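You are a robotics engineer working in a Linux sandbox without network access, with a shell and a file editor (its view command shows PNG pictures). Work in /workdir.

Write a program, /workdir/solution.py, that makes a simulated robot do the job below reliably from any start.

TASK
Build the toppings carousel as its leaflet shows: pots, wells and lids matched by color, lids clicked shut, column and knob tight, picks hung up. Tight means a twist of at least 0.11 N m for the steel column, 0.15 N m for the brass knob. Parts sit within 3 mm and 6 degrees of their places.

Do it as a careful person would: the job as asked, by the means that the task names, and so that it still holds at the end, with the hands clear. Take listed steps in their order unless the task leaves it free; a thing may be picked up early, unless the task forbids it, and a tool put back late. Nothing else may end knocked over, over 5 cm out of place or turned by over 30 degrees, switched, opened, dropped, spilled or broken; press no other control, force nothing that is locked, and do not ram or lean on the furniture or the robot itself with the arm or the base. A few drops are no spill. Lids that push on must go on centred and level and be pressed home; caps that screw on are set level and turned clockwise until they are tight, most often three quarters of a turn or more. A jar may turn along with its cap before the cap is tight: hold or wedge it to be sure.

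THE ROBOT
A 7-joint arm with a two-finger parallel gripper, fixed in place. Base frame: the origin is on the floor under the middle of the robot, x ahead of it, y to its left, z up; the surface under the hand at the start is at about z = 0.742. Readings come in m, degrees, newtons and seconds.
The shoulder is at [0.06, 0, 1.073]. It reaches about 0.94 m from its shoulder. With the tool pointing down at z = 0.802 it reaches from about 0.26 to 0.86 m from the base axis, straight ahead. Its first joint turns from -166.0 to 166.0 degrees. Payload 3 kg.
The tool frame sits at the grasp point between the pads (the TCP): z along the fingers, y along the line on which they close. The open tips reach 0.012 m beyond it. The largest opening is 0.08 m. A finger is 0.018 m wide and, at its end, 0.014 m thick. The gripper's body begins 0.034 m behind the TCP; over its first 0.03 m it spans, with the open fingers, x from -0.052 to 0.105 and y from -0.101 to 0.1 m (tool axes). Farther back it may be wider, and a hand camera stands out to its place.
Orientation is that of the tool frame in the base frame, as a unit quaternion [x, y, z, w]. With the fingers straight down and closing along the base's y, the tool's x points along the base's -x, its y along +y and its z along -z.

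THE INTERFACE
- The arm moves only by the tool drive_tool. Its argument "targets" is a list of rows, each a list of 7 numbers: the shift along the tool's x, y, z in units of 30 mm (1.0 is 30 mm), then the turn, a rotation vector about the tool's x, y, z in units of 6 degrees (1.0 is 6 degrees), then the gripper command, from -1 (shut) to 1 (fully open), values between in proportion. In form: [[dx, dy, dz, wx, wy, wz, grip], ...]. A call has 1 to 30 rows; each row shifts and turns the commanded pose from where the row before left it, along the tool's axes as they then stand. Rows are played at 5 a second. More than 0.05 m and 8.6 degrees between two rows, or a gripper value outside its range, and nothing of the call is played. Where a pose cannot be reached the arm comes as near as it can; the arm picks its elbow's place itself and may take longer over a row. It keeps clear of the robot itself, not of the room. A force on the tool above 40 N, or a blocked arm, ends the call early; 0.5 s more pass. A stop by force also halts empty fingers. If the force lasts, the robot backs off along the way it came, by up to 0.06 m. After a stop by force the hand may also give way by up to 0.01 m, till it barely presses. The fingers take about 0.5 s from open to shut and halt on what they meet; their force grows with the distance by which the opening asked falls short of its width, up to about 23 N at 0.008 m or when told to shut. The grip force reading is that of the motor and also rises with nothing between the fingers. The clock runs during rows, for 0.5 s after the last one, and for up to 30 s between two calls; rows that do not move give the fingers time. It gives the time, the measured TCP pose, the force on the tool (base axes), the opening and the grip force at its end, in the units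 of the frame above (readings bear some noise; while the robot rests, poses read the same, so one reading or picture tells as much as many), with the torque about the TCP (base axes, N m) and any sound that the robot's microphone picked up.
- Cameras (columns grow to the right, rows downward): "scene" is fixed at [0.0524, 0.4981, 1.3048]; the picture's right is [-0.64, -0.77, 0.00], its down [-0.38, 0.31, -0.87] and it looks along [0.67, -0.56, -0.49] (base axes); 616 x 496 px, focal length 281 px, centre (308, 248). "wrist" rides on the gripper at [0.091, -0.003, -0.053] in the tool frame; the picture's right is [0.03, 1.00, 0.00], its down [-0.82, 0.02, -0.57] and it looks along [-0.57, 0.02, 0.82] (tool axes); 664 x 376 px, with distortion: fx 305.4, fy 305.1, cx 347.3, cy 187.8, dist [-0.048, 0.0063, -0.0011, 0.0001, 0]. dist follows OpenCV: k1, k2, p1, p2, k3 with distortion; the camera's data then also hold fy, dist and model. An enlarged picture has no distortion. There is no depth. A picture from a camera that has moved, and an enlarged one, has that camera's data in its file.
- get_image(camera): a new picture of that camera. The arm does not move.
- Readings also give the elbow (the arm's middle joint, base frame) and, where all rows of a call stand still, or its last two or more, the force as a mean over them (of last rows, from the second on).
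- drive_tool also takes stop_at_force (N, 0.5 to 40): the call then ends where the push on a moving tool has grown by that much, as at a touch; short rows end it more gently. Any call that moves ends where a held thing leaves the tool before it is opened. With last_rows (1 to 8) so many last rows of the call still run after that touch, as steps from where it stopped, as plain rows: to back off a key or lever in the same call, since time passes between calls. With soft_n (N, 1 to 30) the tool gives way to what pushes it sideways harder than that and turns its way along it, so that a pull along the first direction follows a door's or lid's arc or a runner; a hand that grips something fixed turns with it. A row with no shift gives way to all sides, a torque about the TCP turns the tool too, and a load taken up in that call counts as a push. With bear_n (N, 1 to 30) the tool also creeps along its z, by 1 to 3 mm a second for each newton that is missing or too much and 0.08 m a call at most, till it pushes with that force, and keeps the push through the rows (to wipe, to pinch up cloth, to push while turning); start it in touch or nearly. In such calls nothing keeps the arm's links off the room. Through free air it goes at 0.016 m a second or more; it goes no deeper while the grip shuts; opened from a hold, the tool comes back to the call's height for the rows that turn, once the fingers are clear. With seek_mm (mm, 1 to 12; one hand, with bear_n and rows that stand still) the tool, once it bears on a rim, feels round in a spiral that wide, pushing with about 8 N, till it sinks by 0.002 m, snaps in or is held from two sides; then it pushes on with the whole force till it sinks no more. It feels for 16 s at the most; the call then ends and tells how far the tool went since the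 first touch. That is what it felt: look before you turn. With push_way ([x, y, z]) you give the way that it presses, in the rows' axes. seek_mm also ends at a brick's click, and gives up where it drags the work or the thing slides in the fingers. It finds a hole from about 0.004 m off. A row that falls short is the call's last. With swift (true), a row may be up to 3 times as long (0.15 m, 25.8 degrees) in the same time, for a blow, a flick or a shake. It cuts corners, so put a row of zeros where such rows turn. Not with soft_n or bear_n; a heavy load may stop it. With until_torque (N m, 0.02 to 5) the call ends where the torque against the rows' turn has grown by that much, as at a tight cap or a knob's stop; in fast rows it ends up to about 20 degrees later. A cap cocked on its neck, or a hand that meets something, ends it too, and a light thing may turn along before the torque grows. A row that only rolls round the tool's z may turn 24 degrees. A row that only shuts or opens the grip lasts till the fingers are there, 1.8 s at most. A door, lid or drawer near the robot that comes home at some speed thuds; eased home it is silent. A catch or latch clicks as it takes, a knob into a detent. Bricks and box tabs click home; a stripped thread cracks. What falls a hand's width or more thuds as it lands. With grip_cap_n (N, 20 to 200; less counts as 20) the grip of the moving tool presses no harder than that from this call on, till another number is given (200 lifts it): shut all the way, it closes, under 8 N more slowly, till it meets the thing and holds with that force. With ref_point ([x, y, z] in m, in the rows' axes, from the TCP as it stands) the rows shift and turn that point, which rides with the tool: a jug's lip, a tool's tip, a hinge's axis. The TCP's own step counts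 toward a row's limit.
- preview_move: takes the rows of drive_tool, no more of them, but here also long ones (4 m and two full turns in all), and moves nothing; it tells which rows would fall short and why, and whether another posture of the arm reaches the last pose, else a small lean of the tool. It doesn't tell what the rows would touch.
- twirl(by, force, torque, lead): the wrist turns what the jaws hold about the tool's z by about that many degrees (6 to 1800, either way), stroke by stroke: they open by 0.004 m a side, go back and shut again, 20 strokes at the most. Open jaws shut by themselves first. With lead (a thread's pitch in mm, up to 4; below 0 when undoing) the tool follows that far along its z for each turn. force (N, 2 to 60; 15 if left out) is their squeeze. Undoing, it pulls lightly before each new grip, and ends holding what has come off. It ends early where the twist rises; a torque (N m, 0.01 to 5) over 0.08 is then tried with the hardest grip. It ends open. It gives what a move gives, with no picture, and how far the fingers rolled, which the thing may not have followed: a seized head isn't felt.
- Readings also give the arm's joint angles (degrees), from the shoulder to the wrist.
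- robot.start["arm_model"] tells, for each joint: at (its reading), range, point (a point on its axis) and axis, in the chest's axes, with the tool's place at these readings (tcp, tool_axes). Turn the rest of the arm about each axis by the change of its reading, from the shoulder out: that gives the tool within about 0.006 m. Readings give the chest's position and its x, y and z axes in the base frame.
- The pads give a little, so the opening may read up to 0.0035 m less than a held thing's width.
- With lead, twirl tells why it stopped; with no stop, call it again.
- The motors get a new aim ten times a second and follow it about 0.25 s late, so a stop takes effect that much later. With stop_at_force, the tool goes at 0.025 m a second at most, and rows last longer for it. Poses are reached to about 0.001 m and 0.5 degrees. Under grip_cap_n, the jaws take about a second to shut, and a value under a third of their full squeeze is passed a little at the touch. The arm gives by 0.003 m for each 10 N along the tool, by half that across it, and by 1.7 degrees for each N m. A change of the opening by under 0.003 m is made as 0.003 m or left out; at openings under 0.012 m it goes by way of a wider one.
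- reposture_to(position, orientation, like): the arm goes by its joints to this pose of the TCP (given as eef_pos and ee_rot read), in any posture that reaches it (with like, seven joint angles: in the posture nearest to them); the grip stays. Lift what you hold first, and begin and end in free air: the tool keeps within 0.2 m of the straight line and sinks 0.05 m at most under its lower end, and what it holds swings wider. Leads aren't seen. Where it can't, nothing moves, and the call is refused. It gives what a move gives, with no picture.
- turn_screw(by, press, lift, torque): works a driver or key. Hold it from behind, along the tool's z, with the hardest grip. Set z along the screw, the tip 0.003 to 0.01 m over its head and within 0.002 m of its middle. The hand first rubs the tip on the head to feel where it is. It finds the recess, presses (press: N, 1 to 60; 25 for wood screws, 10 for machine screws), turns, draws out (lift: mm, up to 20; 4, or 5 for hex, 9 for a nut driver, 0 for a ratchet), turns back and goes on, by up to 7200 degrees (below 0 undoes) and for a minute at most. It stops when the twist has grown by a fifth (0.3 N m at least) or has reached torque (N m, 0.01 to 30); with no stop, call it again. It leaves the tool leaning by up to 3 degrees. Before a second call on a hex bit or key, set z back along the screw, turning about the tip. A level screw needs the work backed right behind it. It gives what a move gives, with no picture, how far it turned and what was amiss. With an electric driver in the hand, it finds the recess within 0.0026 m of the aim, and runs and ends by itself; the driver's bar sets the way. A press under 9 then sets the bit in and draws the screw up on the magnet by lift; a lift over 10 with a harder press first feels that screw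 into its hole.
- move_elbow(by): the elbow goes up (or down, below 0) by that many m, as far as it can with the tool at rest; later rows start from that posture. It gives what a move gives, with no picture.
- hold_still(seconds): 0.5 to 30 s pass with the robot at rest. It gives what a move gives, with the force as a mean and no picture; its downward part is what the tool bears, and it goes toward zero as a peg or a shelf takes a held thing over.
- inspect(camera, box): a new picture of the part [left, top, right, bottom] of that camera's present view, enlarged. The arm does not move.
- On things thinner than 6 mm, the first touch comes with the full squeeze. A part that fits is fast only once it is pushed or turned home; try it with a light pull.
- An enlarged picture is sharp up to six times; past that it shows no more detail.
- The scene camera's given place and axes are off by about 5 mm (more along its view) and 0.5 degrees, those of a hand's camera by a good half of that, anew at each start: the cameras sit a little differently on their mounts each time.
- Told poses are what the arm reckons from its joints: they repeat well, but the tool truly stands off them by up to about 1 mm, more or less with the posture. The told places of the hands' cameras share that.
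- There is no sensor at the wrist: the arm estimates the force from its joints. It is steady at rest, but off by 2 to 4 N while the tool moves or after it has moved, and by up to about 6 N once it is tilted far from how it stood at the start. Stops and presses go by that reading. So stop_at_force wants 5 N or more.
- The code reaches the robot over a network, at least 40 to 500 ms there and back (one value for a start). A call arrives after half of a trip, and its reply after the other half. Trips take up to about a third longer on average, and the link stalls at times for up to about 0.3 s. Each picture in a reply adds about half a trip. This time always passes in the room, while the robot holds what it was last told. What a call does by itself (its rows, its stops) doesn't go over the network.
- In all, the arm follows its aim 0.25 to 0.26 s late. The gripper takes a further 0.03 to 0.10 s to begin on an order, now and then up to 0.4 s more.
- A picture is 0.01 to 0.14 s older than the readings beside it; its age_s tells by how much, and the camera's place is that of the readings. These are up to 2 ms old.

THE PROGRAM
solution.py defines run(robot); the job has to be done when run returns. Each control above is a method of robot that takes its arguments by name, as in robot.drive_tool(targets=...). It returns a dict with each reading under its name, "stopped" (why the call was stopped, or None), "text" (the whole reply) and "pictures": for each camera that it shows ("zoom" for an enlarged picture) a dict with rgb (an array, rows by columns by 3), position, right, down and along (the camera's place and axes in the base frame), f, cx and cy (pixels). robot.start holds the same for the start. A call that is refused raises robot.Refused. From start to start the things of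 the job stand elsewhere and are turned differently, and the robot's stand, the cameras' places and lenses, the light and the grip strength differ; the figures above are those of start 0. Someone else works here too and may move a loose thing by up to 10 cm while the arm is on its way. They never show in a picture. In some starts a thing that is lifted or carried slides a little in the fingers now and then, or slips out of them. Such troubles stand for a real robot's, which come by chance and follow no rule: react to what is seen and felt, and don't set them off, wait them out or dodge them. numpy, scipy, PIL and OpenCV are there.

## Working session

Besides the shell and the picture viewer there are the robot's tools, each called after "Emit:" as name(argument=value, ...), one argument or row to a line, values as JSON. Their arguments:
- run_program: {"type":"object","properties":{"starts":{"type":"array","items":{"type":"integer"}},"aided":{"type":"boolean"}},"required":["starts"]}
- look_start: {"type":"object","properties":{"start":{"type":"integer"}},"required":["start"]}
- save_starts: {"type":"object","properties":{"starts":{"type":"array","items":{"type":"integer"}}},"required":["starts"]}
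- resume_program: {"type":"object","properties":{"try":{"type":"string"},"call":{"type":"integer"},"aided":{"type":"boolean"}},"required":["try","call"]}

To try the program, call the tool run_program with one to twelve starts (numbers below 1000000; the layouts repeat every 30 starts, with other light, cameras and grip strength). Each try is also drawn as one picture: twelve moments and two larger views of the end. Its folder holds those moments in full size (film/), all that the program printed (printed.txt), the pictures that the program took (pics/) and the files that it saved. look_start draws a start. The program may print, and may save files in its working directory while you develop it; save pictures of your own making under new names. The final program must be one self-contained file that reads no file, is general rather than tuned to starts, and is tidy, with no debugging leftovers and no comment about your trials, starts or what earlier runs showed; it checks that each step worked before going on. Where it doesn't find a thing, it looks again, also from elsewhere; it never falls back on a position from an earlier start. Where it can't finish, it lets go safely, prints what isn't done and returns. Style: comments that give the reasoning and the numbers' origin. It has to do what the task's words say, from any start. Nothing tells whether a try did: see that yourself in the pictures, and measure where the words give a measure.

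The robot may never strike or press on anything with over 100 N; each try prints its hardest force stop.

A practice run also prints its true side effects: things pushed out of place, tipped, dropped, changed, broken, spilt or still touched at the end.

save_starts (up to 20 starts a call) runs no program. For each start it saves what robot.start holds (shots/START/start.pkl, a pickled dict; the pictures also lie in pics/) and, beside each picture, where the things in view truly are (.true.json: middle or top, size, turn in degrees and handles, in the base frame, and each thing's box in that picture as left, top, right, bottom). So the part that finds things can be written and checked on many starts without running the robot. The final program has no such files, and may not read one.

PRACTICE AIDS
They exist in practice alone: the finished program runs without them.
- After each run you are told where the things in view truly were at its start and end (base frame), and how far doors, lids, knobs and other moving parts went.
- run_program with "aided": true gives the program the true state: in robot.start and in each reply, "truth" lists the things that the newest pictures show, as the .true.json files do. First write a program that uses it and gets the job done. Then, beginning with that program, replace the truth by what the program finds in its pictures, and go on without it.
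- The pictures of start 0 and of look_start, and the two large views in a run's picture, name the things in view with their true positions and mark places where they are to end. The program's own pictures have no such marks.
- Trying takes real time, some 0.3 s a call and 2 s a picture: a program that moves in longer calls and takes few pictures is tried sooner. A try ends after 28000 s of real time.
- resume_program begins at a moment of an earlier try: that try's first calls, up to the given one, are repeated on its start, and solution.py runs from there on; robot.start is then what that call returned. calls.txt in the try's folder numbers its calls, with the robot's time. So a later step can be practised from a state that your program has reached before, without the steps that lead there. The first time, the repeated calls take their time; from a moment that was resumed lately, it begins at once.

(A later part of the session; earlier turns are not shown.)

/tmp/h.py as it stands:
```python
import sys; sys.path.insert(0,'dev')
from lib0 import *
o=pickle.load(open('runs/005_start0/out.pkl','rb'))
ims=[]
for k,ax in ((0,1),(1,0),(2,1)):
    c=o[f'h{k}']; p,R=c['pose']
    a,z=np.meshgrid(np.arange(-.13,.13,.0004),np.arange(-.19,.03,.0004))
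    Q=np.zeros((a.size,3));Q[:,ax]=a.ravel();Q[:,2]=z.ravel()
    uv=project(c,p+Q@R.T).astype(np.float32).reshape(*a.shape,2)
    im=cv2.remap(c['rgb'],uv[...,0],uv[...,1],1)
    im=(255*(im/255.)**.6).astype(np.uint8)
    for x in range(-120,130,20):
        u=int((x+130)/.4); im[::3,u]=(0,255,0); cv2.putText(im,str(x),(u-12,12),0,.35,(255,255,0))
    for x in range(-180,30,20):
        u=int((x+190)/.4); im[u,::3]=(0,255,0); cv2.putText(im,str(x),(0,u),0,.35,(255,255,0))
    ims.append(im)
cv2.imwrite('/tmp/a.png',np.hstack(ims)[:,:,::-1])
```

View /tmp/a.png

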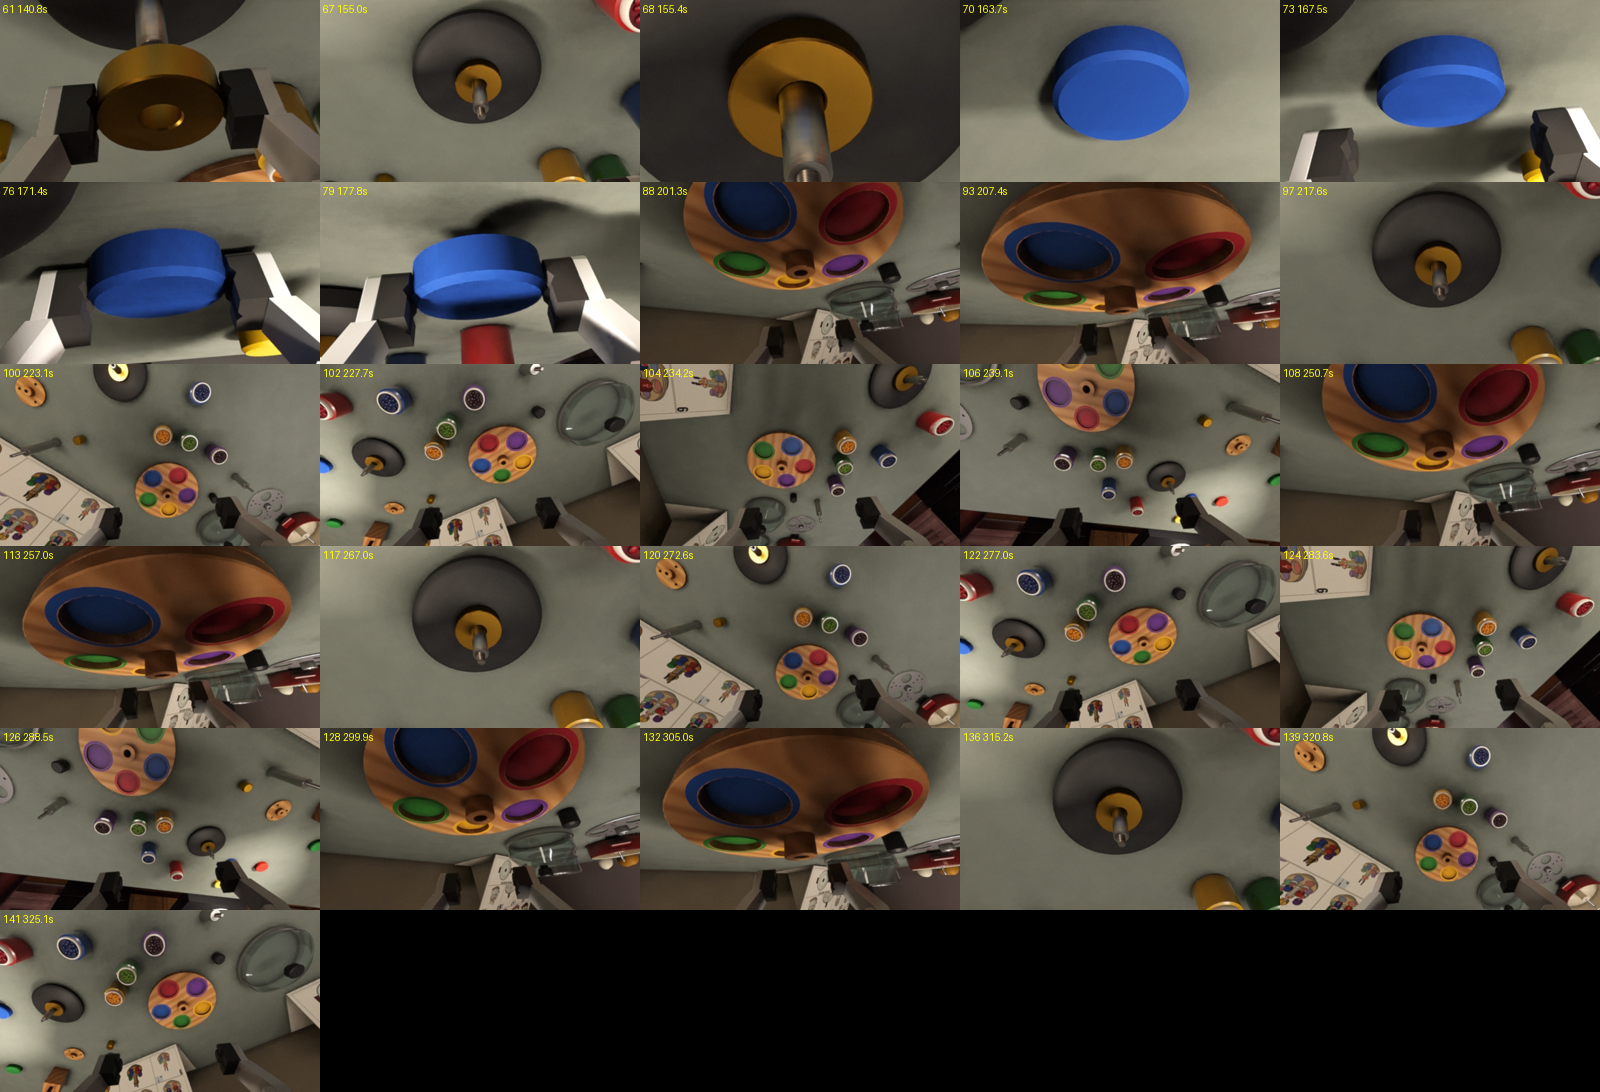

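```bash
cd /workdir && cat dev/mk.sh dev/lg.sh dev/s.sh dev/ed.py; ls dev src; sed -n 1,330p solution.py
```

```text
# usage: mk.sh [stop name] [extra tail]
cd /workdir; (cat src/p*.py | grep -v '#DEV'; echo "STOP='$1'"; cat dev/t_log.py $2) > solution.py; python3 -c "import solution" && python3 -m pyflakes solution.py 2>/dev/null | head
# lg.sh run t0 t1
awk -v a=$2 -v b=$3 '$1>=a && $1<=b' /workdir/runs/*$1/log.txt | sed 's/  */ /g; s/\[ /[/g' | cut -c1-${4:-150}
cd /workdir; python3 dev/sum.py $1 | sed 's/T-\?0\.[0-9]*,\?//g; s/none#[0-9]*,none/none/g; s/it slipped out of fingers./slip/g; s/[0-9],caught,\(tw,\)*//g; s/^[0-9]*_start//' | cut -c1-${2:-520}
import glob
def _f(k): return glob.glob(f'/workdir/src/p{k}*.py')[0] if isinstance(k,int) else k
def sub(k,a,b):
    f=_f(k); s=open(f).read(); assert s.count(a)==1,(f,s.count(a),a); open(f,'w').write(s.replace(a,b))
def cut(k,a,b,new):
    f=_f(k); s=open(f).read(); i=s.index(a); j=s.index(b,i+1) if b else len(s); open(f,'w').write(s[:i]+new+s[j:])
dev:
bias.py
cl.sh
ed.py
endm.py
err.py
h.py
he0.npy
lg.sh
lib0.py
lids.py
lint.py
m1.py
m2.py
m3.py
map.py
meas.py
mk.sh
mont.py
nat.py
plan.py
s.sh
sh.py
sum.py
t_drop.py
t_fall.py
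t_far.py
t_flip.py
t_hand.py
t_ident.py
t_log.py
t_mc.py
t_mcshow.py
t_off.py
t_perch.py
t_res.py
t_seek.py
t_slid.py
t_survey.py
tm.py
two.sh

src:
p1_shapes.py
p2_vision.py
p3_table.py
p4_arm.py
p5_bench.py
p6_hands.py
p7_job.py
"""Builds the toppings carousel in the order of its leaflet.

The leaflet's steps: base, brass ring, turntable, column, pots, lids, hanger, knob, picks.

Every part is round, so one method finds them all: the part's outline is laid over the hand
camera's picture and moved till its edges match. Each part is measured before it is gripped,
in the fingers, and in its place. A height map of the table decides from which side the hand
comes and how high it travels. Lengths are in m and angles in degrees, unless marked.
"""
from collections import Counter, namedtuple
from contextlib import suppress
from dataclasses import dataclass, replace
from functools import cached_property
from itertools import product

import cv2
import numpy as np
from scipy import ndimage
from scipy.optimize import linear_sum_assignment
from scipy.spatial import KDTree
from scipy.spatial.distance import cdist
from scipy.spatial.transform import Rotation

MM = 0.001
UP = np.array([0.0, 0.0, 1.0])
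SHOULDER = np.array([0.06, 0.0, 0.0])  # foot of the first joint's axis (robot's data)
TABLE_ABOUT = 0.742                    # task text; the camera measures the true height


class Trouble(Exception):
    """A step did not work out; the job looks again and tries anew."""


class Unreachable(Trouble):
    """No pose of the hand gets at a part."""


# ---------------------------------------------------------------- geometry

def turned(vector):
    """Rotation matrix for a rotation vector in degrees."""
    return cv2.Rodrigues(np.radians(np.asarray(vector, float)))[0]


def turn_of(matrix):
    """Rotation vector, in degrees, of a rotation matrix."""
    return Rotation.from_matrix(matrix).as_rotvec(degrees=True)


def heading(angle):
    return np.array([np.cos(np.radians(angle)), np.sin(np.radians(angle)), 0.0])


def angle_of(vector):
    return float(np.degrees(np.arctan2(vector[1], vector[0])))


def wrapped(angle, middle=0.0):
    return (angle - middle + 180) % 360 - 180 + middle


def bearing(point):
    """Direction of a point as seen from the shoulder."""
    return angle_of(point - SHOULDER)


def apart(a, b=SHOULDER):
    """Level distance between two points."""
    return float(np.hypot(a[0] - b[0], a[1] - b[1]))


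def at_height(point, z):
    return np.array([point[0], point[1], z])


def grid(reach, step):
    """Level shifts that fill a circle."""
    ticks = np.arange(-int(reach / step), int(reach / step) + 1) * step
    x, y = (a.ravel() for a in np.meshgrid(ticks, ticks))
    return np.c_[x, y, 0 * x][np.hypot(x, y) <= reach]


def attitude(yaw, lean=0.0):
    """Tool axes with the camera facing `yaw` and the jaws closing on a level line.

    With `lean` above 0 the fingers point ahead of straight down, and the camera sinks.
    """
    return turned(UP * yaw) @ turned([0, -lean, 0]) @ np.diag([-1.0, 1.0, -1.0])


def yaw_of(axes):
    return angle_of(axes[:, 1]) - 90


def righting(axis):
    """The shortest turn that brings `axis` upright."""
    return Rotation.align_vectors([UP], [axis])[0].as_matrix()


# ---------------------------------------------------------------- the kit

class Shape:
    """A round part: an outline of (radius, height) corners in mm, spun about its axis.

    The outline runs outwards along the bottom, up the side and inwards along the top. A
    corner with a third entry is a crease, which shows even where it is no silhouette.
    `marks` are circles off the axis (offset, radius, height, far half only), `count` of each.
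    """
    CELL = 0.25 * MM

    def __init__(self, outline, marks=(), count=1):
        self.corners = np.array([corner[:2] for corner in outline]) * MM
        self.radius, self.height = self.corners.max(0)
        self.count = count
        self.offset = marks[0][0] * MM if marks else 0.0
        ahead = np.roll(self.corners, -1, 0) - self.corners
        normals = np.c_[ahead[:, 1], -ahead[:, 0]] / np.linalg.norm(ahead, axis=1)[:, None]
        rows = []
        for k, (r, z) in enumerate(self.corners):
            if r > 0:
                convex = normals[k - 1] @ ahead[k] < 0
                rows.append(self._circle(UP * z, r, normals[k - 1], normals[k],
                                         convex, len(outline[k]) > 2))
        for offset, r, z, far_only in marks:
            for k in range(count):
                middle = (heading(360 * k / count) * offset + UP * z) * MM
                face = (0, 1 if z else -1)
                rows.append(self._circle(middle, r * MM, face, (-1, 0) if far_only else face,
                                         False, True))
        self.circles = np.vstack(rows)
        self.walls = np.array([(r, z) for (r, low), (dr, dz) in zip(self.corners, ahead)
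                               if r > 0 and dr == 0 and dz > 4 * MM
                               for z in np.arange(low + MM, low + dz, 2 * MM)])
        self.skin = np.array([  # points all over it, 6 mm apart at most
            heading(angle) * r + UP * z
            for corner, way in zip(self.corners, ahead)
            for r, z in np.linspace(corner, corner + way, int(np.hypot(*way) / 0.006) + 1, False)
            for angle in np.linspace(0, 360, int(r / MM) + 8, False)])
        # The inside, shrunk by 0.5 mm so that an edge is not hidden by its own faces.
        cells = np.round(self.corners / self.CELL).astype(np.int32) + [0, 4]
        solid = cv2.fillPoly(np.zeros(cells.max(0)[::-1] + 4, np.uint8), [cells], 1)
        self.solid = cv2.erode(solid, np.ones((5, 5), np.uint8)) > 0

    @staticmethod
    def _circle(middle, r, face_a, face_b, convex, crease):
        """Rows of point, tangent, both faces' normals and two flags, about 2 mm apart."""
        angles = np.linspace(0, 2 * np.pi, int(np.clip(np.pi * r / MM, 14, 64)), endpoint=False)
        out = np.c_[np.cos(angles), np.sin(angles), 0 * angles]
        return np.c_[middle + r * out, np.cross(UP, out), face_a[0] * out + face_a[1] * UP,
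                     face_b[0] * out + face_b[1] * UP, np.tile([convex, crease], (len(out), 1))]

    def edges(self, eye):
        """Points and tangents of the edges that face an eye, all in the part's own axes."""
        rows = self.circles
        sight = eye - rows[:, :3]
        a, b = (sight * rows[:, 6:9]).sum(1) > 0, (sight * rows[:, 9:12]).sum(1) > 0
        rows = rows[((a != b) & (rows[:, 12] > 0)) | (a & b & (rows[:, 13] > 0))]
        away = np.hypot(eye[0], eye[1])
        r, z = np.tile(self.walls[self.walls[:, 0] < 0.8 * away], (2, 1)).T
        side = np.arctan2(eye[1], eye[0]) + np.arccos(r / away) * np.repeat([1, -1], len(r) // 2)
        return (np.vstack([rows[:, :3], np.c_[r * np.cos(side), r * np.sin(side), z]]),
                np.vstack([rows[:, 3:6], np.tile(UP, (len(r), 1))]))

    def holds(self, points):
        """Which points lie inside."""
        r = (np.hypot(points[..., 0], points[..., 1]) / self.CELL).astype(int)
        z = (points[..., 2] / self.CELL + 4.5).astype(int)
        return self.solid[z.clip(0, len(self.solid) - 1), r.clip(0, self.solid.shape[1] - 1)]


# The parts' proportions, traced from close pictures, for a kit whose turntable is 180 mm wide.
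# Kits differ in size by one common factor, which the camera measures.
SHAPES = {
    "base": Shape([(0, 0), (58, 0), (58, 10.5), (53.5, 16), (6, 16), (6, 59.3, 1), (5.3, 60),
                   (2.9, 60), (2.9, 69.2), (2.1, 70, 1), (0, 70)]),
    "ring": Shape([(7.1, 0, 1), (19.4, 0), (19.9, 0.6), (19.9, 11.4, 1), (19.4, 12),
                   (7.1, 12, 1)]),
    "turntable": Shape([(6.3, 0), (90, 0), (90, 13.4, 1), (89.5, 13.8), (14, 13.8, 1),
                        (14, 31, 1), (13.5, 31.5), (6.5, 31.5, 1)],
                       marks=[(60, 27.1, 13.8, False), (60, 22.3, 13.8, True)], count=5),
    "column": Shape([(0, 0), (12, 0, 1), (12, 3), (9, 8), (9, 84.5, 1), (8.2, 85.5), (2.9, 85.5),
                     (2.9, 110.2), (2.1, 111), (0, 111)]),
    "pot": Shape([(0, 0), (21.4, 0), (22, 0.6, 1), (22, 41.3), (19, 42.4, 1), (19, 49.3),
                  (18.3, 50), (16.3, 50, 1), (16.3, 44), (0, 44)]),
    "lid": Shape([(19.3, 0, 1), (22.5, 0, 1), (22.5, 10.8, 1), (20.6, 13, 1), (0, 13), (0, 8),
                  (19.3, 8)]),
    "hanger": Shape([(3.5, 0, 1), (31, 0, 1), (31, 5.5, 1), (30.5, 6), (10.3, 6, 1),
                     (10.3, 15.5, 1), (9.8, 16), (4, 16), (3.5, 15.4, 1)],
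                    marks=[(22, 3, 6, False), (22, 3, 0, False)], count=3),
    "knob": Shape([(3.3, 0, 1), (10.7, 0), (11.4, 0.7, 1), (11.4, 20.8, 1), (8.5, 23.8, 1),
                   (0, 23.8), (0, 10), (3.3, 10)]),
    "pick": Shape([(0, 0), (0.6, 0), (1.5, 6), (1.5, 50), (6, 50), (6, 82), (4.3, 85), (0, 85)]),
    "handle": Shape([(0, 50), (6, 50), (6, 82), (4.3, 85), (0, 85)]),  # a pick in its block
    "carousel": Shape([(0, 28), (90, 28), (90, 42), (83, 90), (31, 90), (31, 152), (12, 152),
                       (12, 186), (0, 186)]),  # the room that the built parts will fill
}
# The stretch of each part's height (mm) that shows its paint best.
CORES = {"base": (10, 16), "ring": (4, 12), "turntable": (8, 14), "column": (20, 80),
         "pot": (10, 35), "lid": (5, 12), "hanger": (3, 6), "knob": (6, 20), "pick": (58, 78),
         "handle": (58, 78)}
# Each paint's range of hue, wide enough to reach about halfway to the next paint.
HUES = {"red": (-25, 16), "blue": (195, 252), "green": (75, 175), "yellow": (16, 75),
        "purple": (252, 325)}
POTS, LIDS = ([f"{colour} {kind}" for colour in HUES] for kind in ("pot", "lid"))
PICKS = ["first pick", "second pick", "third pick"]
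ORDER = ["ring", "turntable", "column", *POTS, *LIDS, "hanger", "knob", *PICKS]
PAINTS = {"base": "grey", "column": "steel",
          **dict.fromkeys(("turntable", "ring", "hanger", "knob"), "yellow"),  # wood and brass
          **{name: name.split()[0] for name in POTS + LIDS}, **dict.fromkeys(PICKS, "black")}
# Where the fingers hold a part (mm): its radius and height there, and the lowest they may go.
GRIPS = {"ring": (19.9, 7, 0), "turntable": (14, 24, 13.8), "column": (9, 79, 0),
         "pot": (22, 35, 0), "lid": (22.5, 7, 0), "hanger": (10.3, 12, 6), "knob": (11.4, 14, 0),
         "pick": (6, 72, 56), "handle": (6, 72, 56)}
# Held upright, pots and lids leave the hand 0 to 2 mm beside the column; leaning, 8 to 14 mm.
LEANS = {"pot": 15, "lid": 15}
# Where a part belongs, as the outlines fit together: on which part, and at what height of it.
# Counted up from there (mm): where the two begin to engage, where it is let go, and from where it
# would slide home by itself. The ring has to slide the last bit, as the spindle meets the palm.
Seat = namedtuple("Seat", "bearer height mouth short slides")
SEATS = {"ring": Seat("base", 16, 54, 11, 36), "turntable": Seat("base", 28, 42, 0, 15),
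         "column": Seat("base", 60, 10, 5, 0), "pot": Seat("turntable", 6.3, 7.5, 0, 0),
         "lid": Seat("pot", 42.4, 7.6, 0.5, 0), "hanger": Seat("column", 85.5, 25.5, 0, 15),
         "knob": Seat("hanger", 16, 9.5, 7, 0), "pick": Seat("hanger", -44, 50, 0, 28)}
TWISTS = {"column": 0.11, "knob": 0.15}  # N m (task text)
PITCH = 1.0  # mm a turn, as usual for studs 6 mm thick
# Where a part is tried if it meets a rim: so close together that no mouth fits between, and
# first along the camera's line of sight (x), where a picture tells least.
TAPS = sorted(grid(2.8 * MM, 0.9 * MM), key=lambda tap: np.hypot(tap[0], 2.1 * tap[1]))[:19]
TRIES = 7  # for each step of the leaflet; putting one fall right may use up three
# The tilts at which a part may come to rest after a fall.
FALLEN = {"ring": [90], "column": [92], "pot": [90, 180], "lid": [90, 180], "knob": [90, 180],
          "pick": [88]}
# Yaw, lean and distance: all round, near and far, so that no error can pass for another.
CALIBRATION_VIEWS = ((0, 0, 0.26), (-90, 0, 0.24), (0, -25, 0.22), (90, 22, 0.32),
                     (180, -15, 0.24), (180, 0, 0.24))


def kind_of(name):
    return name.split()[-1]


def bearer_of(name):
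    return name.replace("lid", "pot") if name in LIDS else SEATS[kind_of(name)].bearer


@dataclass(frozen=True, eq=False)
class Body:
    """A shape in its place: `foot` is the middle of its underside."""
    kind: str
    foot: np.ndarray
    axes: np.ndarray
    scale: float

    @property
    def shape(self):
        return SHAPES[self.kind]

    @property
    def radius(self):
        return self.shape.radius * self.scale

    @property
    def height(self):
        return self.shape.height * self.scale

    @property
    def bulk(self):
        """Radius of the ball round it."""
        return float(np.hypot(self.radius, self.height / 2))

    @property
    def axis(self):
        return self.axes[:, 2]

    @property
    def middle(self):
        return self.foot + self.axis * self.height / 2

    @property
    def tilt(self):
        return float(np.degrees(np.arccos(np.clip(self.axis[2], -1, 1))))

    @property
    def fallen(self):
        return self.tilt > 20

    @property
    def lies(self):
        return 20 < self.tilt < 160

    @property
    def pivot(self):
        """Of a held part, in the tool's frame: the point of its axis between the pads, which
        bear on it about 5 mm beyond the TCP."""
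        return self.foot - self.axis * ((self.foot - UP * 5 * MM) @ self.axis)

    @property
    def span(self):
        """Its lowest and highest z."""
        r, z = self.shape.corners.T * self.scale
        along, across = self.foot[2] + z * self.axis[2], r * np.hypot(*self.axis[:2])
        return (along - across).min(), (along + across).max()

    @property
    def skin(self):
        return self.world(self.shape.skin)

    def world(self, points):
        return self.foot + self.scale * points @ self.axes.T

    def local(self, points):
        return (points - self.foot) @ self.axes / self.scale

    def up(self, millimetres):
        """The point on its axis at that height of its outline."""
        return self.world(UP * millimetres * MM)

    def mark(self, k, millimetres):
        """The middle of its k-th well or hole, at that height of its outline."""
        return self.world(heading(360 * k / self.shape.count) * self.shape.offset
                          + UP * millimetres * MM)

    def shifted(self, shift):
        return replace(self, foot=self.foot + shift)

    def spun(self, angle):
        return replace(self, axes=self.axes @ turned(UP * angle))

    def swung(self, turn, pivot):
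        return replace(self, foot=pivot + turn @ (self.foot - pivot), axes=turn @ self.axes)
```

```bash
cd /workdir && sed -n 330,620p solution.py
```

```text
        return replace(self, foot=pivot + turn @ (self.foot - pivot), axes=turn @ self.axes)

    def resting(self, z):
        return self.shifted(UP * (z - self.span[0]))

    def in_frame(self, origin, axes):
        return replace(self, foot=axes.T @ (self.foot - origin), axes=axes.T @ self.axes)

    def from_frame(self, origin, axes):
        return replace(self, foot=origin + axes @ self.foot, axes=axes @ self.axes)


# ---------------------------------------------------------------- seeing

class Camera:
    """What is learnt about the hand camera; older pictures gain from it too."""

    def __init__(self):
        self.mount = np.zeros(6)  # shift and turn off its told place, in its own axes
        self.white = np.ones(3, np.float32)  # the grey table's colour, to undo the colour cast


class View:
    """A picture without distortion, with the camera's place and the fingers' at the time."""

    def __init__(self, picture, camera, hand):
        self.rgb = np.asarray(picture["rgb"], np.uint8)
        self.told = np.asarray(picture["position"], float)
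        self.told_axes = np.c_[picture["right"], picture["down"], picture["along"]]
        self.f = picture["f"]
        self.centre = np.array([picture["cx"], picture["cy"]]) - 0.5
        self.camera, self.hand = camera, hand
        self.fields = {}

    @property
    def eye(self):
        return self.told + self.told_axes @ self.camera.mount[:3]

    def project(self, points, change=0.0):
        mount = self.camera.mount + change
        axes = self.told_axes @ turned(mount[3:])
        q = (points - self.told - self.told_axes @ mount[:3]) @ axes
        return self.centre + self.f * q[..., :2] / np.maximum(q[..., 2:], 1e-3)

    def within(self, uv, border=3):
        (u, v), (rows, columns) = uv.T, self.rgb.shape[:2]
        return (u > border) & (v > border) & (u < columns - 1 - border) & (v < rows - 1 - border)

    def pixel(self, point):
        """Size of a pixel at that point."""
        return max((point - self.told) @ self.told_axes[:, 2], 0.02) / self.f

    def read(self, layer, points, shifts=np.zeros(3)):
        """A layer's values where the points show, for each shift; zero outside the picture."""
        axes = self.told_axes @ turned(self.camera.mount[3:])
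        x, y, z = (np.add.outer(shifts @ axis, (points - self.eye) @ axis) for axis in axes.T)
        z = self.f / np.maximum(z, 1e-3)
        columns, rows = (
            ((across * z + middle + 0.5) * (size / full) + 1).clip(0, size + 1).astype(int)
            for across, middle, size, full
            in zip((x, y), self.centre, layer.shape[::-1], self.rgb.shape[1::-1]))
        return np.pad(layer, 1)[rows, columns]

    @cached_property
    def soft(self):
        """Square roots, so that edges in the shade count about as much as those in the light."""
        return cv2.GaussianBlur(np.sqrt(self.rgb.astype(np.float32) + 8), (0, 0), 0.9)

    @staticmethod
    def slopes(image):
        """Squared slope per pixel as a complex number, its angle twice the slope's direction."""
        slope = cv2.Sobel(image, cv2.CV_32F, 1, 0) + 1j * cv2.Sobel(image, cv2.CV_32F, 0, 1)
        return (slope * slope).sum(2) / 64

    @cached_property
    def grain(self):
        """The slope that mere noise gives: most of any picture is plain surface."""
        return float(np.sqrt(np.percentile(abs(self.slopes(self.soft))[::3, ::3], 35))) + 0.005

    def field(self, shrink):
        """Edge directions of the picture made smaller, of length 1 on any clear edge."""
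        if shrink not in self.fields:
            image = cv2.resize(self.soft, None, fx=1 / shrink, fy=1 / shrink,
                               interpolation=cv2.INTER_AREA)
            slopes = self.slopes(image)
            self.fields[shrink] = slopes / (abs(slopes) + (0.1 + 1.5 * self.grain) ** 2)
        return self.fields[shrink]

    @cached_property
    def blurred(self):
        return cv2.GaussianBlur(self.rgb.astype(np.float32), (0, 0), 1.3) + 1

    @cached_property
    def hsv(self):
        return cv2.split(cv2.cvtColor(self.blurred / self.camera.white, cv2.COLOR_RGB2HSV))

    @cached_property
    def bare(self):
        """Where a whole picture shows bare table: wide grey stretches without an edge."""
        slope = np.sqrt(abs(self.slopes(np.log(self.blurred + 12))))
        plain = (slope < 0.025 + 3 * np.percentile(slope, 30)) & (self.hsv[1] < 0.22)
        labels, _ = ndimage.label(ndimage.binary_opening(plain, np.ones((5, 5))))
        return (np.bincount(labels.ravel())[labels] > 0.05 * labels.size) & (labels > 0)

    @cached_property
    def painted(self):
        """For each paint, where the picture may show it."""
        hue, saturation, value = self.hsv
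        level, pale = np.median(value), saturation < 0.25
        masks = {paint: ((hue - low) % 360 < high - low) & ~pale
                 for paint, (low, high) in HUES.items()}
        # Yellow, wood and brass burn out to white under a lamp.
        masks["yellow"] |= pale & (value > 1.2 * level) & ~self.bare
        return {**masks, "black": value < 0.45 * level, "steel": pale & ~self.bare,
                "grey": pale & (value < 1.1 * level) & ~self.bare}

    def wears(self, body, paint):
        """The share of the body's near side that has this paint. Tops tell less: they glare,
        and a pot's shows its topping."""
        way = angle_of(body.local(self.eye))
        side = [heading(way + angle) * body.shape.radius * 0.85 + UP * height * MM
                for angle in (-35, 0, 35) for height in np.linspace(*CORES[body.kind], 3)]
        return self.read(self.painted[paint], body.world(np.array(side))).mean()

    def covered(self, bodies):
        """Where these bodies show, with a border for their blurred edges."""
        mask = np.zeros(self.rgb.shape[:2], np.uint8)
        for body in bodies:
            uv = self.project(body.skin)
            if self.within(uv).any():
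                cv2.fillConvexPoly(mask, cv2.convexHull(uv.clip(-999, 1999).astype(np.int32)), 1)
        return cv2.dilate(mask, np.ones((11, 11), np.uint8)) > 0

    def shows(self, points):
        shown = self.within(self.project(points))
        shown[shown] = ~self.behind_fingers(points[shown])
        return shown

    def behind_fingers(self, points):
        tcp, axes, width = self.hand
        eye = (self.eye - tcp) @ axes
        ray = (points - self.eye) @ axes + 1e-9
        hidden = np.zeros(len(points), bool)
        for box in finger_boxes(width):
            cuts = (box[:, None] - eye) / ray
            enter, leave = cuts.min(0).max(1), cuts.max(0).min(1)
            hidden |= (enter < leave) & (enter < 1) & (leave > 0)
        return hidden

    def edges(self, body, others=()):
        """The body's edge points that nothing hides (own axes), their pixels and normals."""
        local, tangents = body.shape.edges(body.local(self.eye))
        points = body.world(local)
        sight = self.eye - points
        sight /= np.linalg.norm(sight, axis=1)[:, None]
        shown = ~self.behind_fingers(points)
        for other in (body, *others):
            along = ((other.middle - points) * sight).sum(1)
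            miss = np.linalg.norm(points + sight * along[:, None] - other.middle, axis=1)
            near = shown & (miss < other.bulk)
            if near.any():
                steps = along[near, None] + np.arange(-other.bulk, other.bulk, 1.5 * MM)
                ray = points[near, None] + sight[near, None] * steps[..., None]
                shown[near] = ~(other.shape.holds(other.local(ray)) & (steps > MM)).any(1)
        uv = self.project(points[shown])
        way = self.project(body.world(local + 1e-4 * tangents)[shown]) - uv
        way /= np.linalg.norm(way, axis=1)[:, None] + 1e-12
        return local[shown], uv, np.c_[-way[:, 1], way[:, 0]]

    def likeness(self, body, shifts, step, others=()):
        """For each shift, how well the body's edges run along the picture's (-1 to 1)."""
        local, _, normals = self.edges(body, others)
        if len(local) < 12:
            return np.zeros(len(shifts))
        some = slice(None, None, 1 + len(local) // 160)
        field = self.field(max(1, round(step / self.pixel(body.middle))))
        found = self.read(field, body.world(local[some]), shifts)
        return (found @ (normals[some, 0] - 1j * normals[some, 1]) ** 2).real / found.shape[1]

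    def match(self, body, others, reach):
        """Looks across each of the body's edges, up to `reach`, for an edge in the picture.

        Gives the points (own axes), the pixels found, the normals, and weights (0: none).
        """
        local, uv, normals = self.edges(body, others)
        keep = self.within(uv)
        local, uv, normals = local[keep], uv[keep], normals[keep]
        if not len(uv):
            return local, uv, normals, np.zeros(0)
        reach = max(reach / self.pixel(body.middle), 1.5)
        steps = np.arange(-int(2 * reach) - 3, int(2 * reach) + 4) / 2
        line = uv[:, None] + normals[:, None] * steps[:, None]
        beside = 1.5 * np.c_[normals[:, 1], -normals[:, 0]][:, None]
        left, right = (cv2.remap(self.soft, (line + side).astype(np.float32), None,
                                 cv2.INTER_CUBIC, borderMode=cv2.BORDER_REPLICATE)
                       for side in (beside, -beside))
        across = np.linalg.norm((left + right)[:, 4:] - (left + right)[:, :-4], axis=2) / 4
        along = np.linalg.norm(left - right, axis=2)[:, 3:-3] / 3
        before, slope, after, steps = across[:, :-2], across[:, 1:-1], across[:, 2:], steps[3:-3]
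        least = 0.03 + 1.5 * self.grain
        peaks = (slope >= before) & (slope > after) & (slope > least) & (along < 0.5 * slope)
        best = (peaks * np.sqrt(slope) * np.exp(-(steps / reach) ** 2)).argmax(1)
        pick = np.arange(len(uv)), best
        bend = np.minimum(before + after - 2 * slope, -1e-9)
        offset = steps[best] + np.clip((before - after) / bend / 4, -0.5, 0.5)[pick]
        weight = peaks[pick] * np.minimum(slope[pick] / (4 * least), 1)
        return local, uv + normals * offset[:, None], normals, weight

    def support(self, body, others=(), crosswise=False):
        """The share of the body's edges that the picture shows within a pixel or 0.6 mm.
        With `crosswise`, only edges that run across the picture count."""
        local, found, normals, weight = self.match(body, others, 0.7 * MM)
        miss = np.linalg.norm(self.project(body.world(local)) - found, axis=1)
        near = np.exp(-(miss / max(1.2, 0.6 * MM / self.pixel(body.middle))) ** 4) * (weight > 0)
        if crosswise:
            near = near[abs(normals[:, 1]) > 0.6]
        return float(near.sum() / max(len(near), 10 if crosswise else 30))

    def offset(self, body, moved):
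        """How far, at most, the edges of the moved body show beside the body's."""
        local, uv, normals = self.edges(body)
        across = ((self.project(moved.world(local)) - uv) * normals).sum(1)[self.within(uv)]
        return abs(across).max(initial=0) * self.pixel(body.middle)


def nudged(body, change):
    """The body shifted (0-2), turned about its middle (3-5) and grown (6)."""
    grown = replace(body, scale=body.scale * (1 + change[6]))
    return grown.swung(turned(change[3:6]), body.middle).shifted(change[:3])


def fit(views, body, others=(), shift=(4, 4, 0), turn=None, size=0.0, mount=False,
        reaches=(2, 1.2, 0.7, 0.5)):
    """Moves the body till its edges lie on those in the views, by robust least squares.

    `shift` (mm), `turn` and `size` say how far it may be off (0: not at all); `reaches` (mm)
    how far to look for edges in each round. With `mount`, the camera's seat is fitted too.
    """
    if turn is None:
        turn = 0, 0, 10 * (body.shape.count > 1 or body.lies)
    doubt = np.r_[np.array(shift) * MM, turn, size,
                  np.repeat([4 * MM, 0.3], 3) * mount]  # the seat's error: task text
    units = np.diag(doubt)[doubt > 0]
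    amounts = np.zeros(len(units))
    camera = views[0].camera
    seat = camera.mount
    for reach in reaches:
        now = nudged(body, amounts @ units)
        matches = [view.match(now, others, reach * MM) for view in views]
        # An edge is good to 0.7 pixels or 0.15 mm; neighbours err alike, so six count as one.
        noises = [max(0.7, 0.15 * MM / view.pixel(now.middle)) for view in views]
        weight = np.concatenate([match[3] for match in matches]) / 6

        def misses(amounts):
            change = amounts @ units
            moved, off = nudged(body, change), seat + change[7:] - camera.mount
            return np.concatenate([
                ((view.project(moved.world(local), off) - found) * normals).sum(1) / noise
                for view, noise, (local, found, normals, _) in zip(views, noises, matches)])

        miss, probes = misses(amounts), np.eye(len(units))
        slope = np.array([misses(amounts + 1e-3 * probe) - miss for probe in probes]).T / 1e-3
        step = np.zeros(len(units))
        for _ in range(6):
            trust = weight / (1 + ((miss + slope @ step) / (2.5 * reach)) ** 2)
            step = -np.linalg.solve(slope.T * trust @ slope + probes,
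                                    slope.T * trust @ miss + amounts)
        amounts = amounts + step
        camera.mount = seat + (amounts @ units)[7:]
    return nudged(body, amounts @ units)


def snap(views, bodies, shifts, step, others=()):
    """Of these bodies, each tried at all shifts (`step` apart), the one most like the views."""
    scores = np.mean([[view.likeness(body, shifts, step, others) for body in bodies]
                      for view in views], 0)
    which, where = np.unravel_index(scores.argmax(), scores.shape)
    return bodies[which].shifted(shifts[where]), scores.max()


def slid(view, load, others, pushed):
    """A held body as the view shows it: unmoved, slid along its axis or, if something has
    pushed it, swung between the pads.

    Only crosswise edges tell, as the camera sits in the plane in which it can move. Light and
    background alone shift them by up to 1.5 mm, so the simpler story wins unless it clearly fails.
    """
    swings = [load.swung(turned([0, angle, 0]), load.pivot) for angle in range(-30, 31, 3)]
    along = np.outer(np.arange(-15, 15.5, 0.5) * MM, load.axis)
    best = view.support(load, others, crosswise=True)
    for bodies, turn in (([load], 0.2), (swings, 3))[:1 + pushed]:
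```

```bash
cd /workdir; sed -n 620,665p solution.py; cat dev/t_log.py; cat dev/h.py
```

```text
    for bodies, turn in (([load], 0.2), (swings, 3))[:1 + pushed]:
        guess = fit([view], snap([view], bodies, along, MM, others)[0], others,
                    shift=(0.5, 0.2, 1), turn=(0.3, turn, 0.3))
        support = view.support(guess, others, crosswise=True)
        if support > best + 0.25 and view.offset(load, guess) > 1.5 * MM:
            load = guess
        best = max(best, support)
    return load


def spins(body, step=1.5 * MM):
    """The body in all turns that put its wells or holes `step` apart; if it lies, in nearby
    ones that put its ends so far apart."""
    if body.lies:
        return [body.swung(turned(UP * angle), body.middle)
                for angle in np.arange(-16, 16, np.degrees(step / body.bulk))]
    if body.shape.count == 1:
        return [body]
    half = 180 / body.shape.count
    return [body.spun(a) for a in np.arange(-half, half, np.degrees(step / body.shape.offset))]


def located(view, body, others, reach):
    """The body where the view shows it best, within `reach` of its place and at its height."""
    step = max(1.2 * MM, reach / 40)
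    body = snap([view], spins(body, 1.3 * step), grid(reach, step), step, others)[0]
    return fit([view], body, others, reaches=(3, 2, 1.2, 0.7, 0.5))


# ---------------------------------------------------------------- searching the table

CELL = 5 * MM
PLAN = np.stack(np.meshgrid(np.arange(-0.3, 1.1, CELL), np.arange(-1.0, 1.0, CELL), [0.0],
                            indexing="ij"), -1)[:, :, 0]  # all that the hand may come near


def distances(point):
    return np.hypot(PLAN[..., 0] - point[0], PLAN[..., 1] - point[1])


OUT = distances(SHOULDER)


def core_of(body):
    return np.array([body.up(height) for height in np.linspace(*CORES[body.kind], 3)])



# ======== DEV logging
import pickle, traceback
np.set_printoptions(precision=1, suppress=True, linewidth=200)
_K={'base':'carousel base','ring':'brass ring','turntable':'bamboo turntable','hanger':'pick hanger','pick':'fruit pick','column':'steel column','knob':'brass knob'}
class D: truth=[]; n=0; t=0; out=[]; views=[]; stop=globals().get('STOP'); b=None
def L(*a): D.out.append('%4d '%D.t+' '.join(str(x) for x in a))
def _near(name,body):
    n=_K.get(kind_of(name)) or name.replace(' pot',' topping pot').replace(' lid',' pot lid')
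    c=[t for t in D.truth if t['name']==n]
    return min(c,key=lambda t:np.linalg.norm(t['centre']-body.middle)) if c else None
def _tru(name,body):
    t=_near(name,body)
    if not t: return ''
    return 'err%s tilt %s/%.1f yaw %s'%(turned(-UP*yaw_of(D.b.arm.axes))@(body.middle-t['centre'])*1000,t.get('tilt'),body.tilt,t.get('yaw'))
def _shot(tag,v,b,others=(),extra=None):
    im=(255*(v.rgb/255.)**.75).astype(np.uint8)
    for p in v.edges(b,others)[1]:
        if abs(p).max()<1e4: cv2.circle(im,(int(p[0]*16),int(p[1]*16)),16,(0,255,0),-1,cv2.LINE_AA,4)
    D.n+=1; D.views.append(dict(n=D.n,tag=tag,over=cv2.imencode('.jpg',im[::-1,::-1,::-1])[1],raw=cv2.imencode('.jpg',v.rgb,[1,97])[1],told=v.told,axes=v.told_axes,f=v.f,c=v.centre,hand=v.hand,mount=v.camera.mount,white=v.camera.white,body=(b.kind,b.foot,b.axes,b.scale),others=[(o.kind,o.foot,o.axes,o.scale) for o in others],extra=extra)); return '#%d'%D.n
class _R:
    def __init__(s,r): s.r=r; s.start=r.start; s.Refused=r.Refused; s.k=0
    def __getattr__(s,n):
        def f(**k):
            r=getattr(s.r,n)(**k); s.k+=1; D.t=r.get('time_s',D.t)
            if r.get('truth') and n in('inspect','get_image'): D.truth=r['truth']
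            st=str(r.get('stopped') or '')
            if n not in('inspect','get_image','hold_still') and (n!='drive_tool' or st or r.get('heard') or abs(np.array(r['wrist_force'])).max()>9):
                L('   c%d'%s.k,n if n!='drive_tool' else '',k.get('stop_at_force',''),np.array(r['eef_pos'])*1000,'w%.1f'%(r['width']*1000),'F',np.array(r['wrist_force']),'touch' if 'as was asked' in st else st[:70],r.get('heard') or '',r.get('fingers rolled') or '')
            for l in r.get('text','').split('\n'):
                if 'leant' in l or 'rammed' in l or 'struck' in l: L('NOTE','LEANT',l)
            return r
        return f
def _wrap(cls,n,after):
    f=getattr(cls,n)
    def g(s,*a,**k):
        r=f(s,*a,**k); after(s,r,*a,**k); return r
    setattr(cls,n,g)
_wrap(Arm,'view',lambda s,r,*a,**k:setattr(D,'view',r))
_wrap(Builder,'__init__',lambda s,r,*a:setattr(D,'b',s))
def _s(s,r,name,body,*a,**k):
    o=s.others(name)+([s.load.from_frame(s.arm.tcp,s.arm.axes)] if s.load else []); b=r or body
    L('  sight',name,_shot(name,D.view,b,o),'NONE' if r is None else '','sup %.2f'%D.view.support(b,o),'moved',(b.foot-body.foot)[:2]*1000,'d%.0f'%(1000*np.linalg.norm(D.view.eye-b.middle)),_tru(name,b))
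_wrap(Bench,'sight',_s)
def _c(s,r,*a,**k):
    L('  take' if a else '  load',s.held,_shot('load',D.view,s.load),'SLID %.1f'%(np.linalg.norm(s.load.skin-D.load.skin,axis=1).max()*1000) if r else '','sup %.2f'%D.view.support(s.load),s.load.foot*1000,'ax %.1f'%np.degrees(np.arctan2(s.load.axis[0],-s.load.axis[2])),_tru(s.held,s.load.from_frame(s.arm.tcp,s.arm.axes)) if not a else 'sc %.3f'%(s.load.scale/s.scale)); D.load=s.load
_wrap(Hands,'check_load',_c); _wrap(Hands,'take',_c)
def _f(s,r,tcp,axes=None,*a,**k):
    b=D.b
    if b.held and axes is not None and not k and b.held==ORDER[len(b.built)-1]: L('  missing %.1f'%b.missing(b.held),'off',(turned(-UP*yaw_of(s.axes))@(s.tcp+s.axes@b.load.foot-b.home(b.held).foot))[:2]*1000)
_wrap(Arm,'feel',_f)
_wrap(Builder,'thread_catches',lambda s,r,*a:L('NOTE','caught' if r else 'free'))
_wrap(Builder,'borne_twist',lambda s,r,*a:L('NOTE','T%.2f'%r))
_wrap(Hands,'draw_out',lambda s,r,*a:L('NOTE','drag'))
_wrap(Hands,'choose_hold',lambda s,r,*a:L('  hold',r,a))
_wrap(Builder,'choose_way_in',lambda s,r,*a:L('  way %.1f'%(r[0]*1000),r[1:]))
_wrap(Hands,'choose_rest',lambda s,r,*a:L('NOTE','put-%s%d'%(s.held.split()[-1],r[2])))
_wrap(Hands,'choose_grasp',lambda s,r,*a:L('  grasp %.1f'%(r[0]*1000),np.array(r[1:])))
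_wrap(Hands,'grip',lambda s,r,n,y,l:l and L('NOTE','L%d'%l))
_wrap(Bench,'calibrate',lambda s,r,*a:L('cal',s.arm.camera.mount*[1e3,1e3,1e3,1,1,1],'table %.4f scale %.3f'%(s.table,s.scale),_tru('base',s.parts['base'])))
def _sv(s,r,views,names,near,*a):
    if len(names)<4:
        for n in names:
            t=_near(n,s.parts.get(n,s.parts['base']))
            L('SURVEY',n,*([s.parts[n].middle*1000,'tilt %.0f'%s.parts[n].tilt] if n in s.parts else ['not found']),'true',t and (t['centre'],t.get('tilt')),*[_shot('sv',v,s.parts.get(n,s.parts['base']),s.others(n),(n,near,s.table)) for v in views[:4]])
_wrap(Bench,'survey',_sv)
class _Stop(Exception): pass
def _state(s):
    pickle.dump(dict(parts={n:(o.kind,o.foot,o.axes,o.scale) for n,o in s.parts.items()},mount=s.arm.camera.mount,white=s.arm.camera.white,start=s.robot.start if s.robot.k<99 else None,**{k:getattr(s,k) for k in('table','scale','heights','top','clutter','built','slots','last_at')}),open('state%d.pkl'%len(s.built),'wb'))
_wrap(Bench,'take_stock',lambda s,r,**k:(L('STOCK call',s.robot.k),_state(s)))
def _m(s,r,name):
    if D.truth and len(s.built)%2:
        s.robot.get_image(camera='scene')
        for n,b in s.parts.items():
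            t=_near(n,b)
            if t and np.linalg.norm(t['centre']-b.middle)>.006 and n not in PICKS: L('NOTE STALE',n,np.round((t['centre']-b.middle)*1000))
    L('DONE',name,'call',s.robot.k,'j',np.array(s.arm.reply['joint angles']).astype(int))
    if name in('column','purple pot','purple lid','knob'): _state(s)
    if name==D.stop: raise _Stop
_wrap(Builder,'mount',_m)
_print=print
def print(*a):
    import sys; e=sys.exc_info()[1]
    if e and not isinstance(e,(Trouble,_Stop)): L('NOTE','EXC',traceback.format_exc()[-500:])
    L('>>>',*a); L('   j',np.array(D.b.arm.reply['joint angles']),D.b.arm.tcp*1000,D.b.arm.reply['text'][-160:].replace('\n','|') if 'short' in str(a) else '')
_run=run
def run(robot):
    try: _run(_R(robot))
    except _Stop: pass
    except Exception: print(traceback.format_exc()[-700:])
    _print(D.out[-2][:90])
    open('log.txt','w').write('\n'.join(D.out)+'\n'); pickle.dump(D.views,open('views.pkl','wb'))
"""offline harness"""
import glob,pickle,time,sys
for f in sorted(glob.glob('/workdir/src/p*.py')): exec(compile(open(f).read(),f,'exec'))
np.set_printoptions(precision=2,suppress=True,linewidth=170)
KIND={'carousel base':'base','brass ring':'ring','bamboo turntable':'turntable','pick hanger':'hanger','fruit pick':'pick','steel column':'column','brass knob':'knob'}
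def truth_bodies(T):
    tt=[t for t in T if t['name']=='bamboo turntable'][0]; s=tt['size'][0]/.18
    out={};B=[t for t in T if t['name']=='carousel base'][0]; zs=[]
    for t in T:
        n=t['name']; k=KIND.get(n); name=k
        if n.endswith('topping pot'): k='pot'; name=n.split()[0]+' pot'
        if n.endswith('pot lid'): k='lid'; name=n.split()[0]+' lid'
        if not k: continue
        if k=='column' and max(t['size'])<.095: continue
        if k=='pick': name='pick %d'%sum(q.startswith('pick') for q in out)
        ax=turned(UP*(t['yaw']-90)); out[name]=Body(k,np.array(t['centre'])-UP*SHAPES[k].height*s/2,ax,s)
        if k!='pick': zs.append(out[name].foot[2])
    return out,s,np.median(zs)
def load(n):
    o=pickle.load(open(f'/workdir/data/s{n}.pkl','rb')); mount=Camera()
    V={k:View(p,mount,p['hand']) for k,p in o.items() if isinstance(p,dict) and 'hand' in p}
    c=V['first'].blurred[:250,150:500].reshape(-1,3); mount.white=np.median(c/c[:,1:2],0)
    return o,V,mount,*truth_bodies(o['truth'])
ALL=[int(f[-6:-4]) for f in sorted(glob.glob('/workdir/data/s*.pkl'))]
def draw(v,bodies,others=(),col=(0,255,0),k=1):
    im=cv2.resize((255*(v.rgb/255.)**.75).astype(np.uint8),None,fx=k,fy=k)
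    for b in bodies:
        for p in v.edges(b,others)[1]:
            if abs(p).max()<1e4: cv2.circle(im,tuple(int(x) for x in ((p+.5)*k-.5)*16),10,col,-1,cv2.LINE_AA,4)
    return np.ascontiguousarray(im[::-1,::-1])
def sheet(ims,cols,size,names=None,f='/tmp/a.png'):
    o=[]
    for i,im in enumerate(ims):
        k=min(size[0]/im.shape[1],size[1]/im.shape[0]); im=cv2.resize(im,None,fx=k,fy=k,interpolation=cv2.INTER_AREA); c=np.zeros((size[1],size[0],3),np.uint8); im=im[:size[1],:size[0]]; c[:im.shape[0],:im.shape[1]]=im
        if names: cv2.putText(c,str(names[i]),(3,12),0,.42,(255,255,0),1)
        o.append(c)
    while len(o)%cols: o.append(o[0]*0)
    cv2.imwrite(f,np.vstack([np.hstack(o[i:i+cols]) for i in range(0,len(o),cols)])[:,:,::-1])
def loadc(n):
    o,V,mount,T,s,z=load(n); m,foot,sc=pickle.load(open('/workdir/data/cal.pkl','rb'))[n]; mount.mount=m
    d=foot-at_height(T['base'].foot,z)
    T={k:replace(b,scale=sc,foot=at_height(b.foot+d,foot[2]+(5.5*MM*sc if b.kind=='pick' else 0))) for k,b in T.items()}
    return o,V,T,sc,foot[2]
def sil(v,b):
    m=np.zeros(v.rgb.shape[:2],np.uint8); a=np.linspace(0,6.283,24); c=b.shape.corners
    for (r0,z0),(r1,z1) in zip(c,np.roll(c,-1,0)):
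        p=np.vstack([np.c_[r*np.cos(a),r*np.sin(a),z+0*a] for r,z in((r0,z0),(r1,z1))])
        cv2.fillConvexPoly(m,cv2.convexHull(np.clip(v.project(b.world(p)),-2000,2000).round().astype(np.int32)),1)
    return m
def runviews(a):
    out=[]
    for v in pickle.load(open(sorted(glob.glob(f'/workdir/runs/*{a}/views.pkl'))[-1],'rb')):
        c=Camera(); c.mount=v['mount']; c.white=v['white']
        V=View(dict(rgb=cv2.imdecode(v['raw'],1),position=v['told'],right=v['axes'][:,0],down=v['axes'][:,1],along=v['axes'][:,2],f=v['f'],cx=v['c'][0]+.5,cy=v['c'][1]+.5),c,v['hand'])
        V.n,V.tag,V.body,V.others,V.extra=v['n'],v['tag'],Body(*v['body']),[Body(*o) for o in v['others']],v.get('extra'); out.append(V)
    return out
```

```bash
cd /workdir && bash dev/mk.sh turntable
```

```text
(no output)
```

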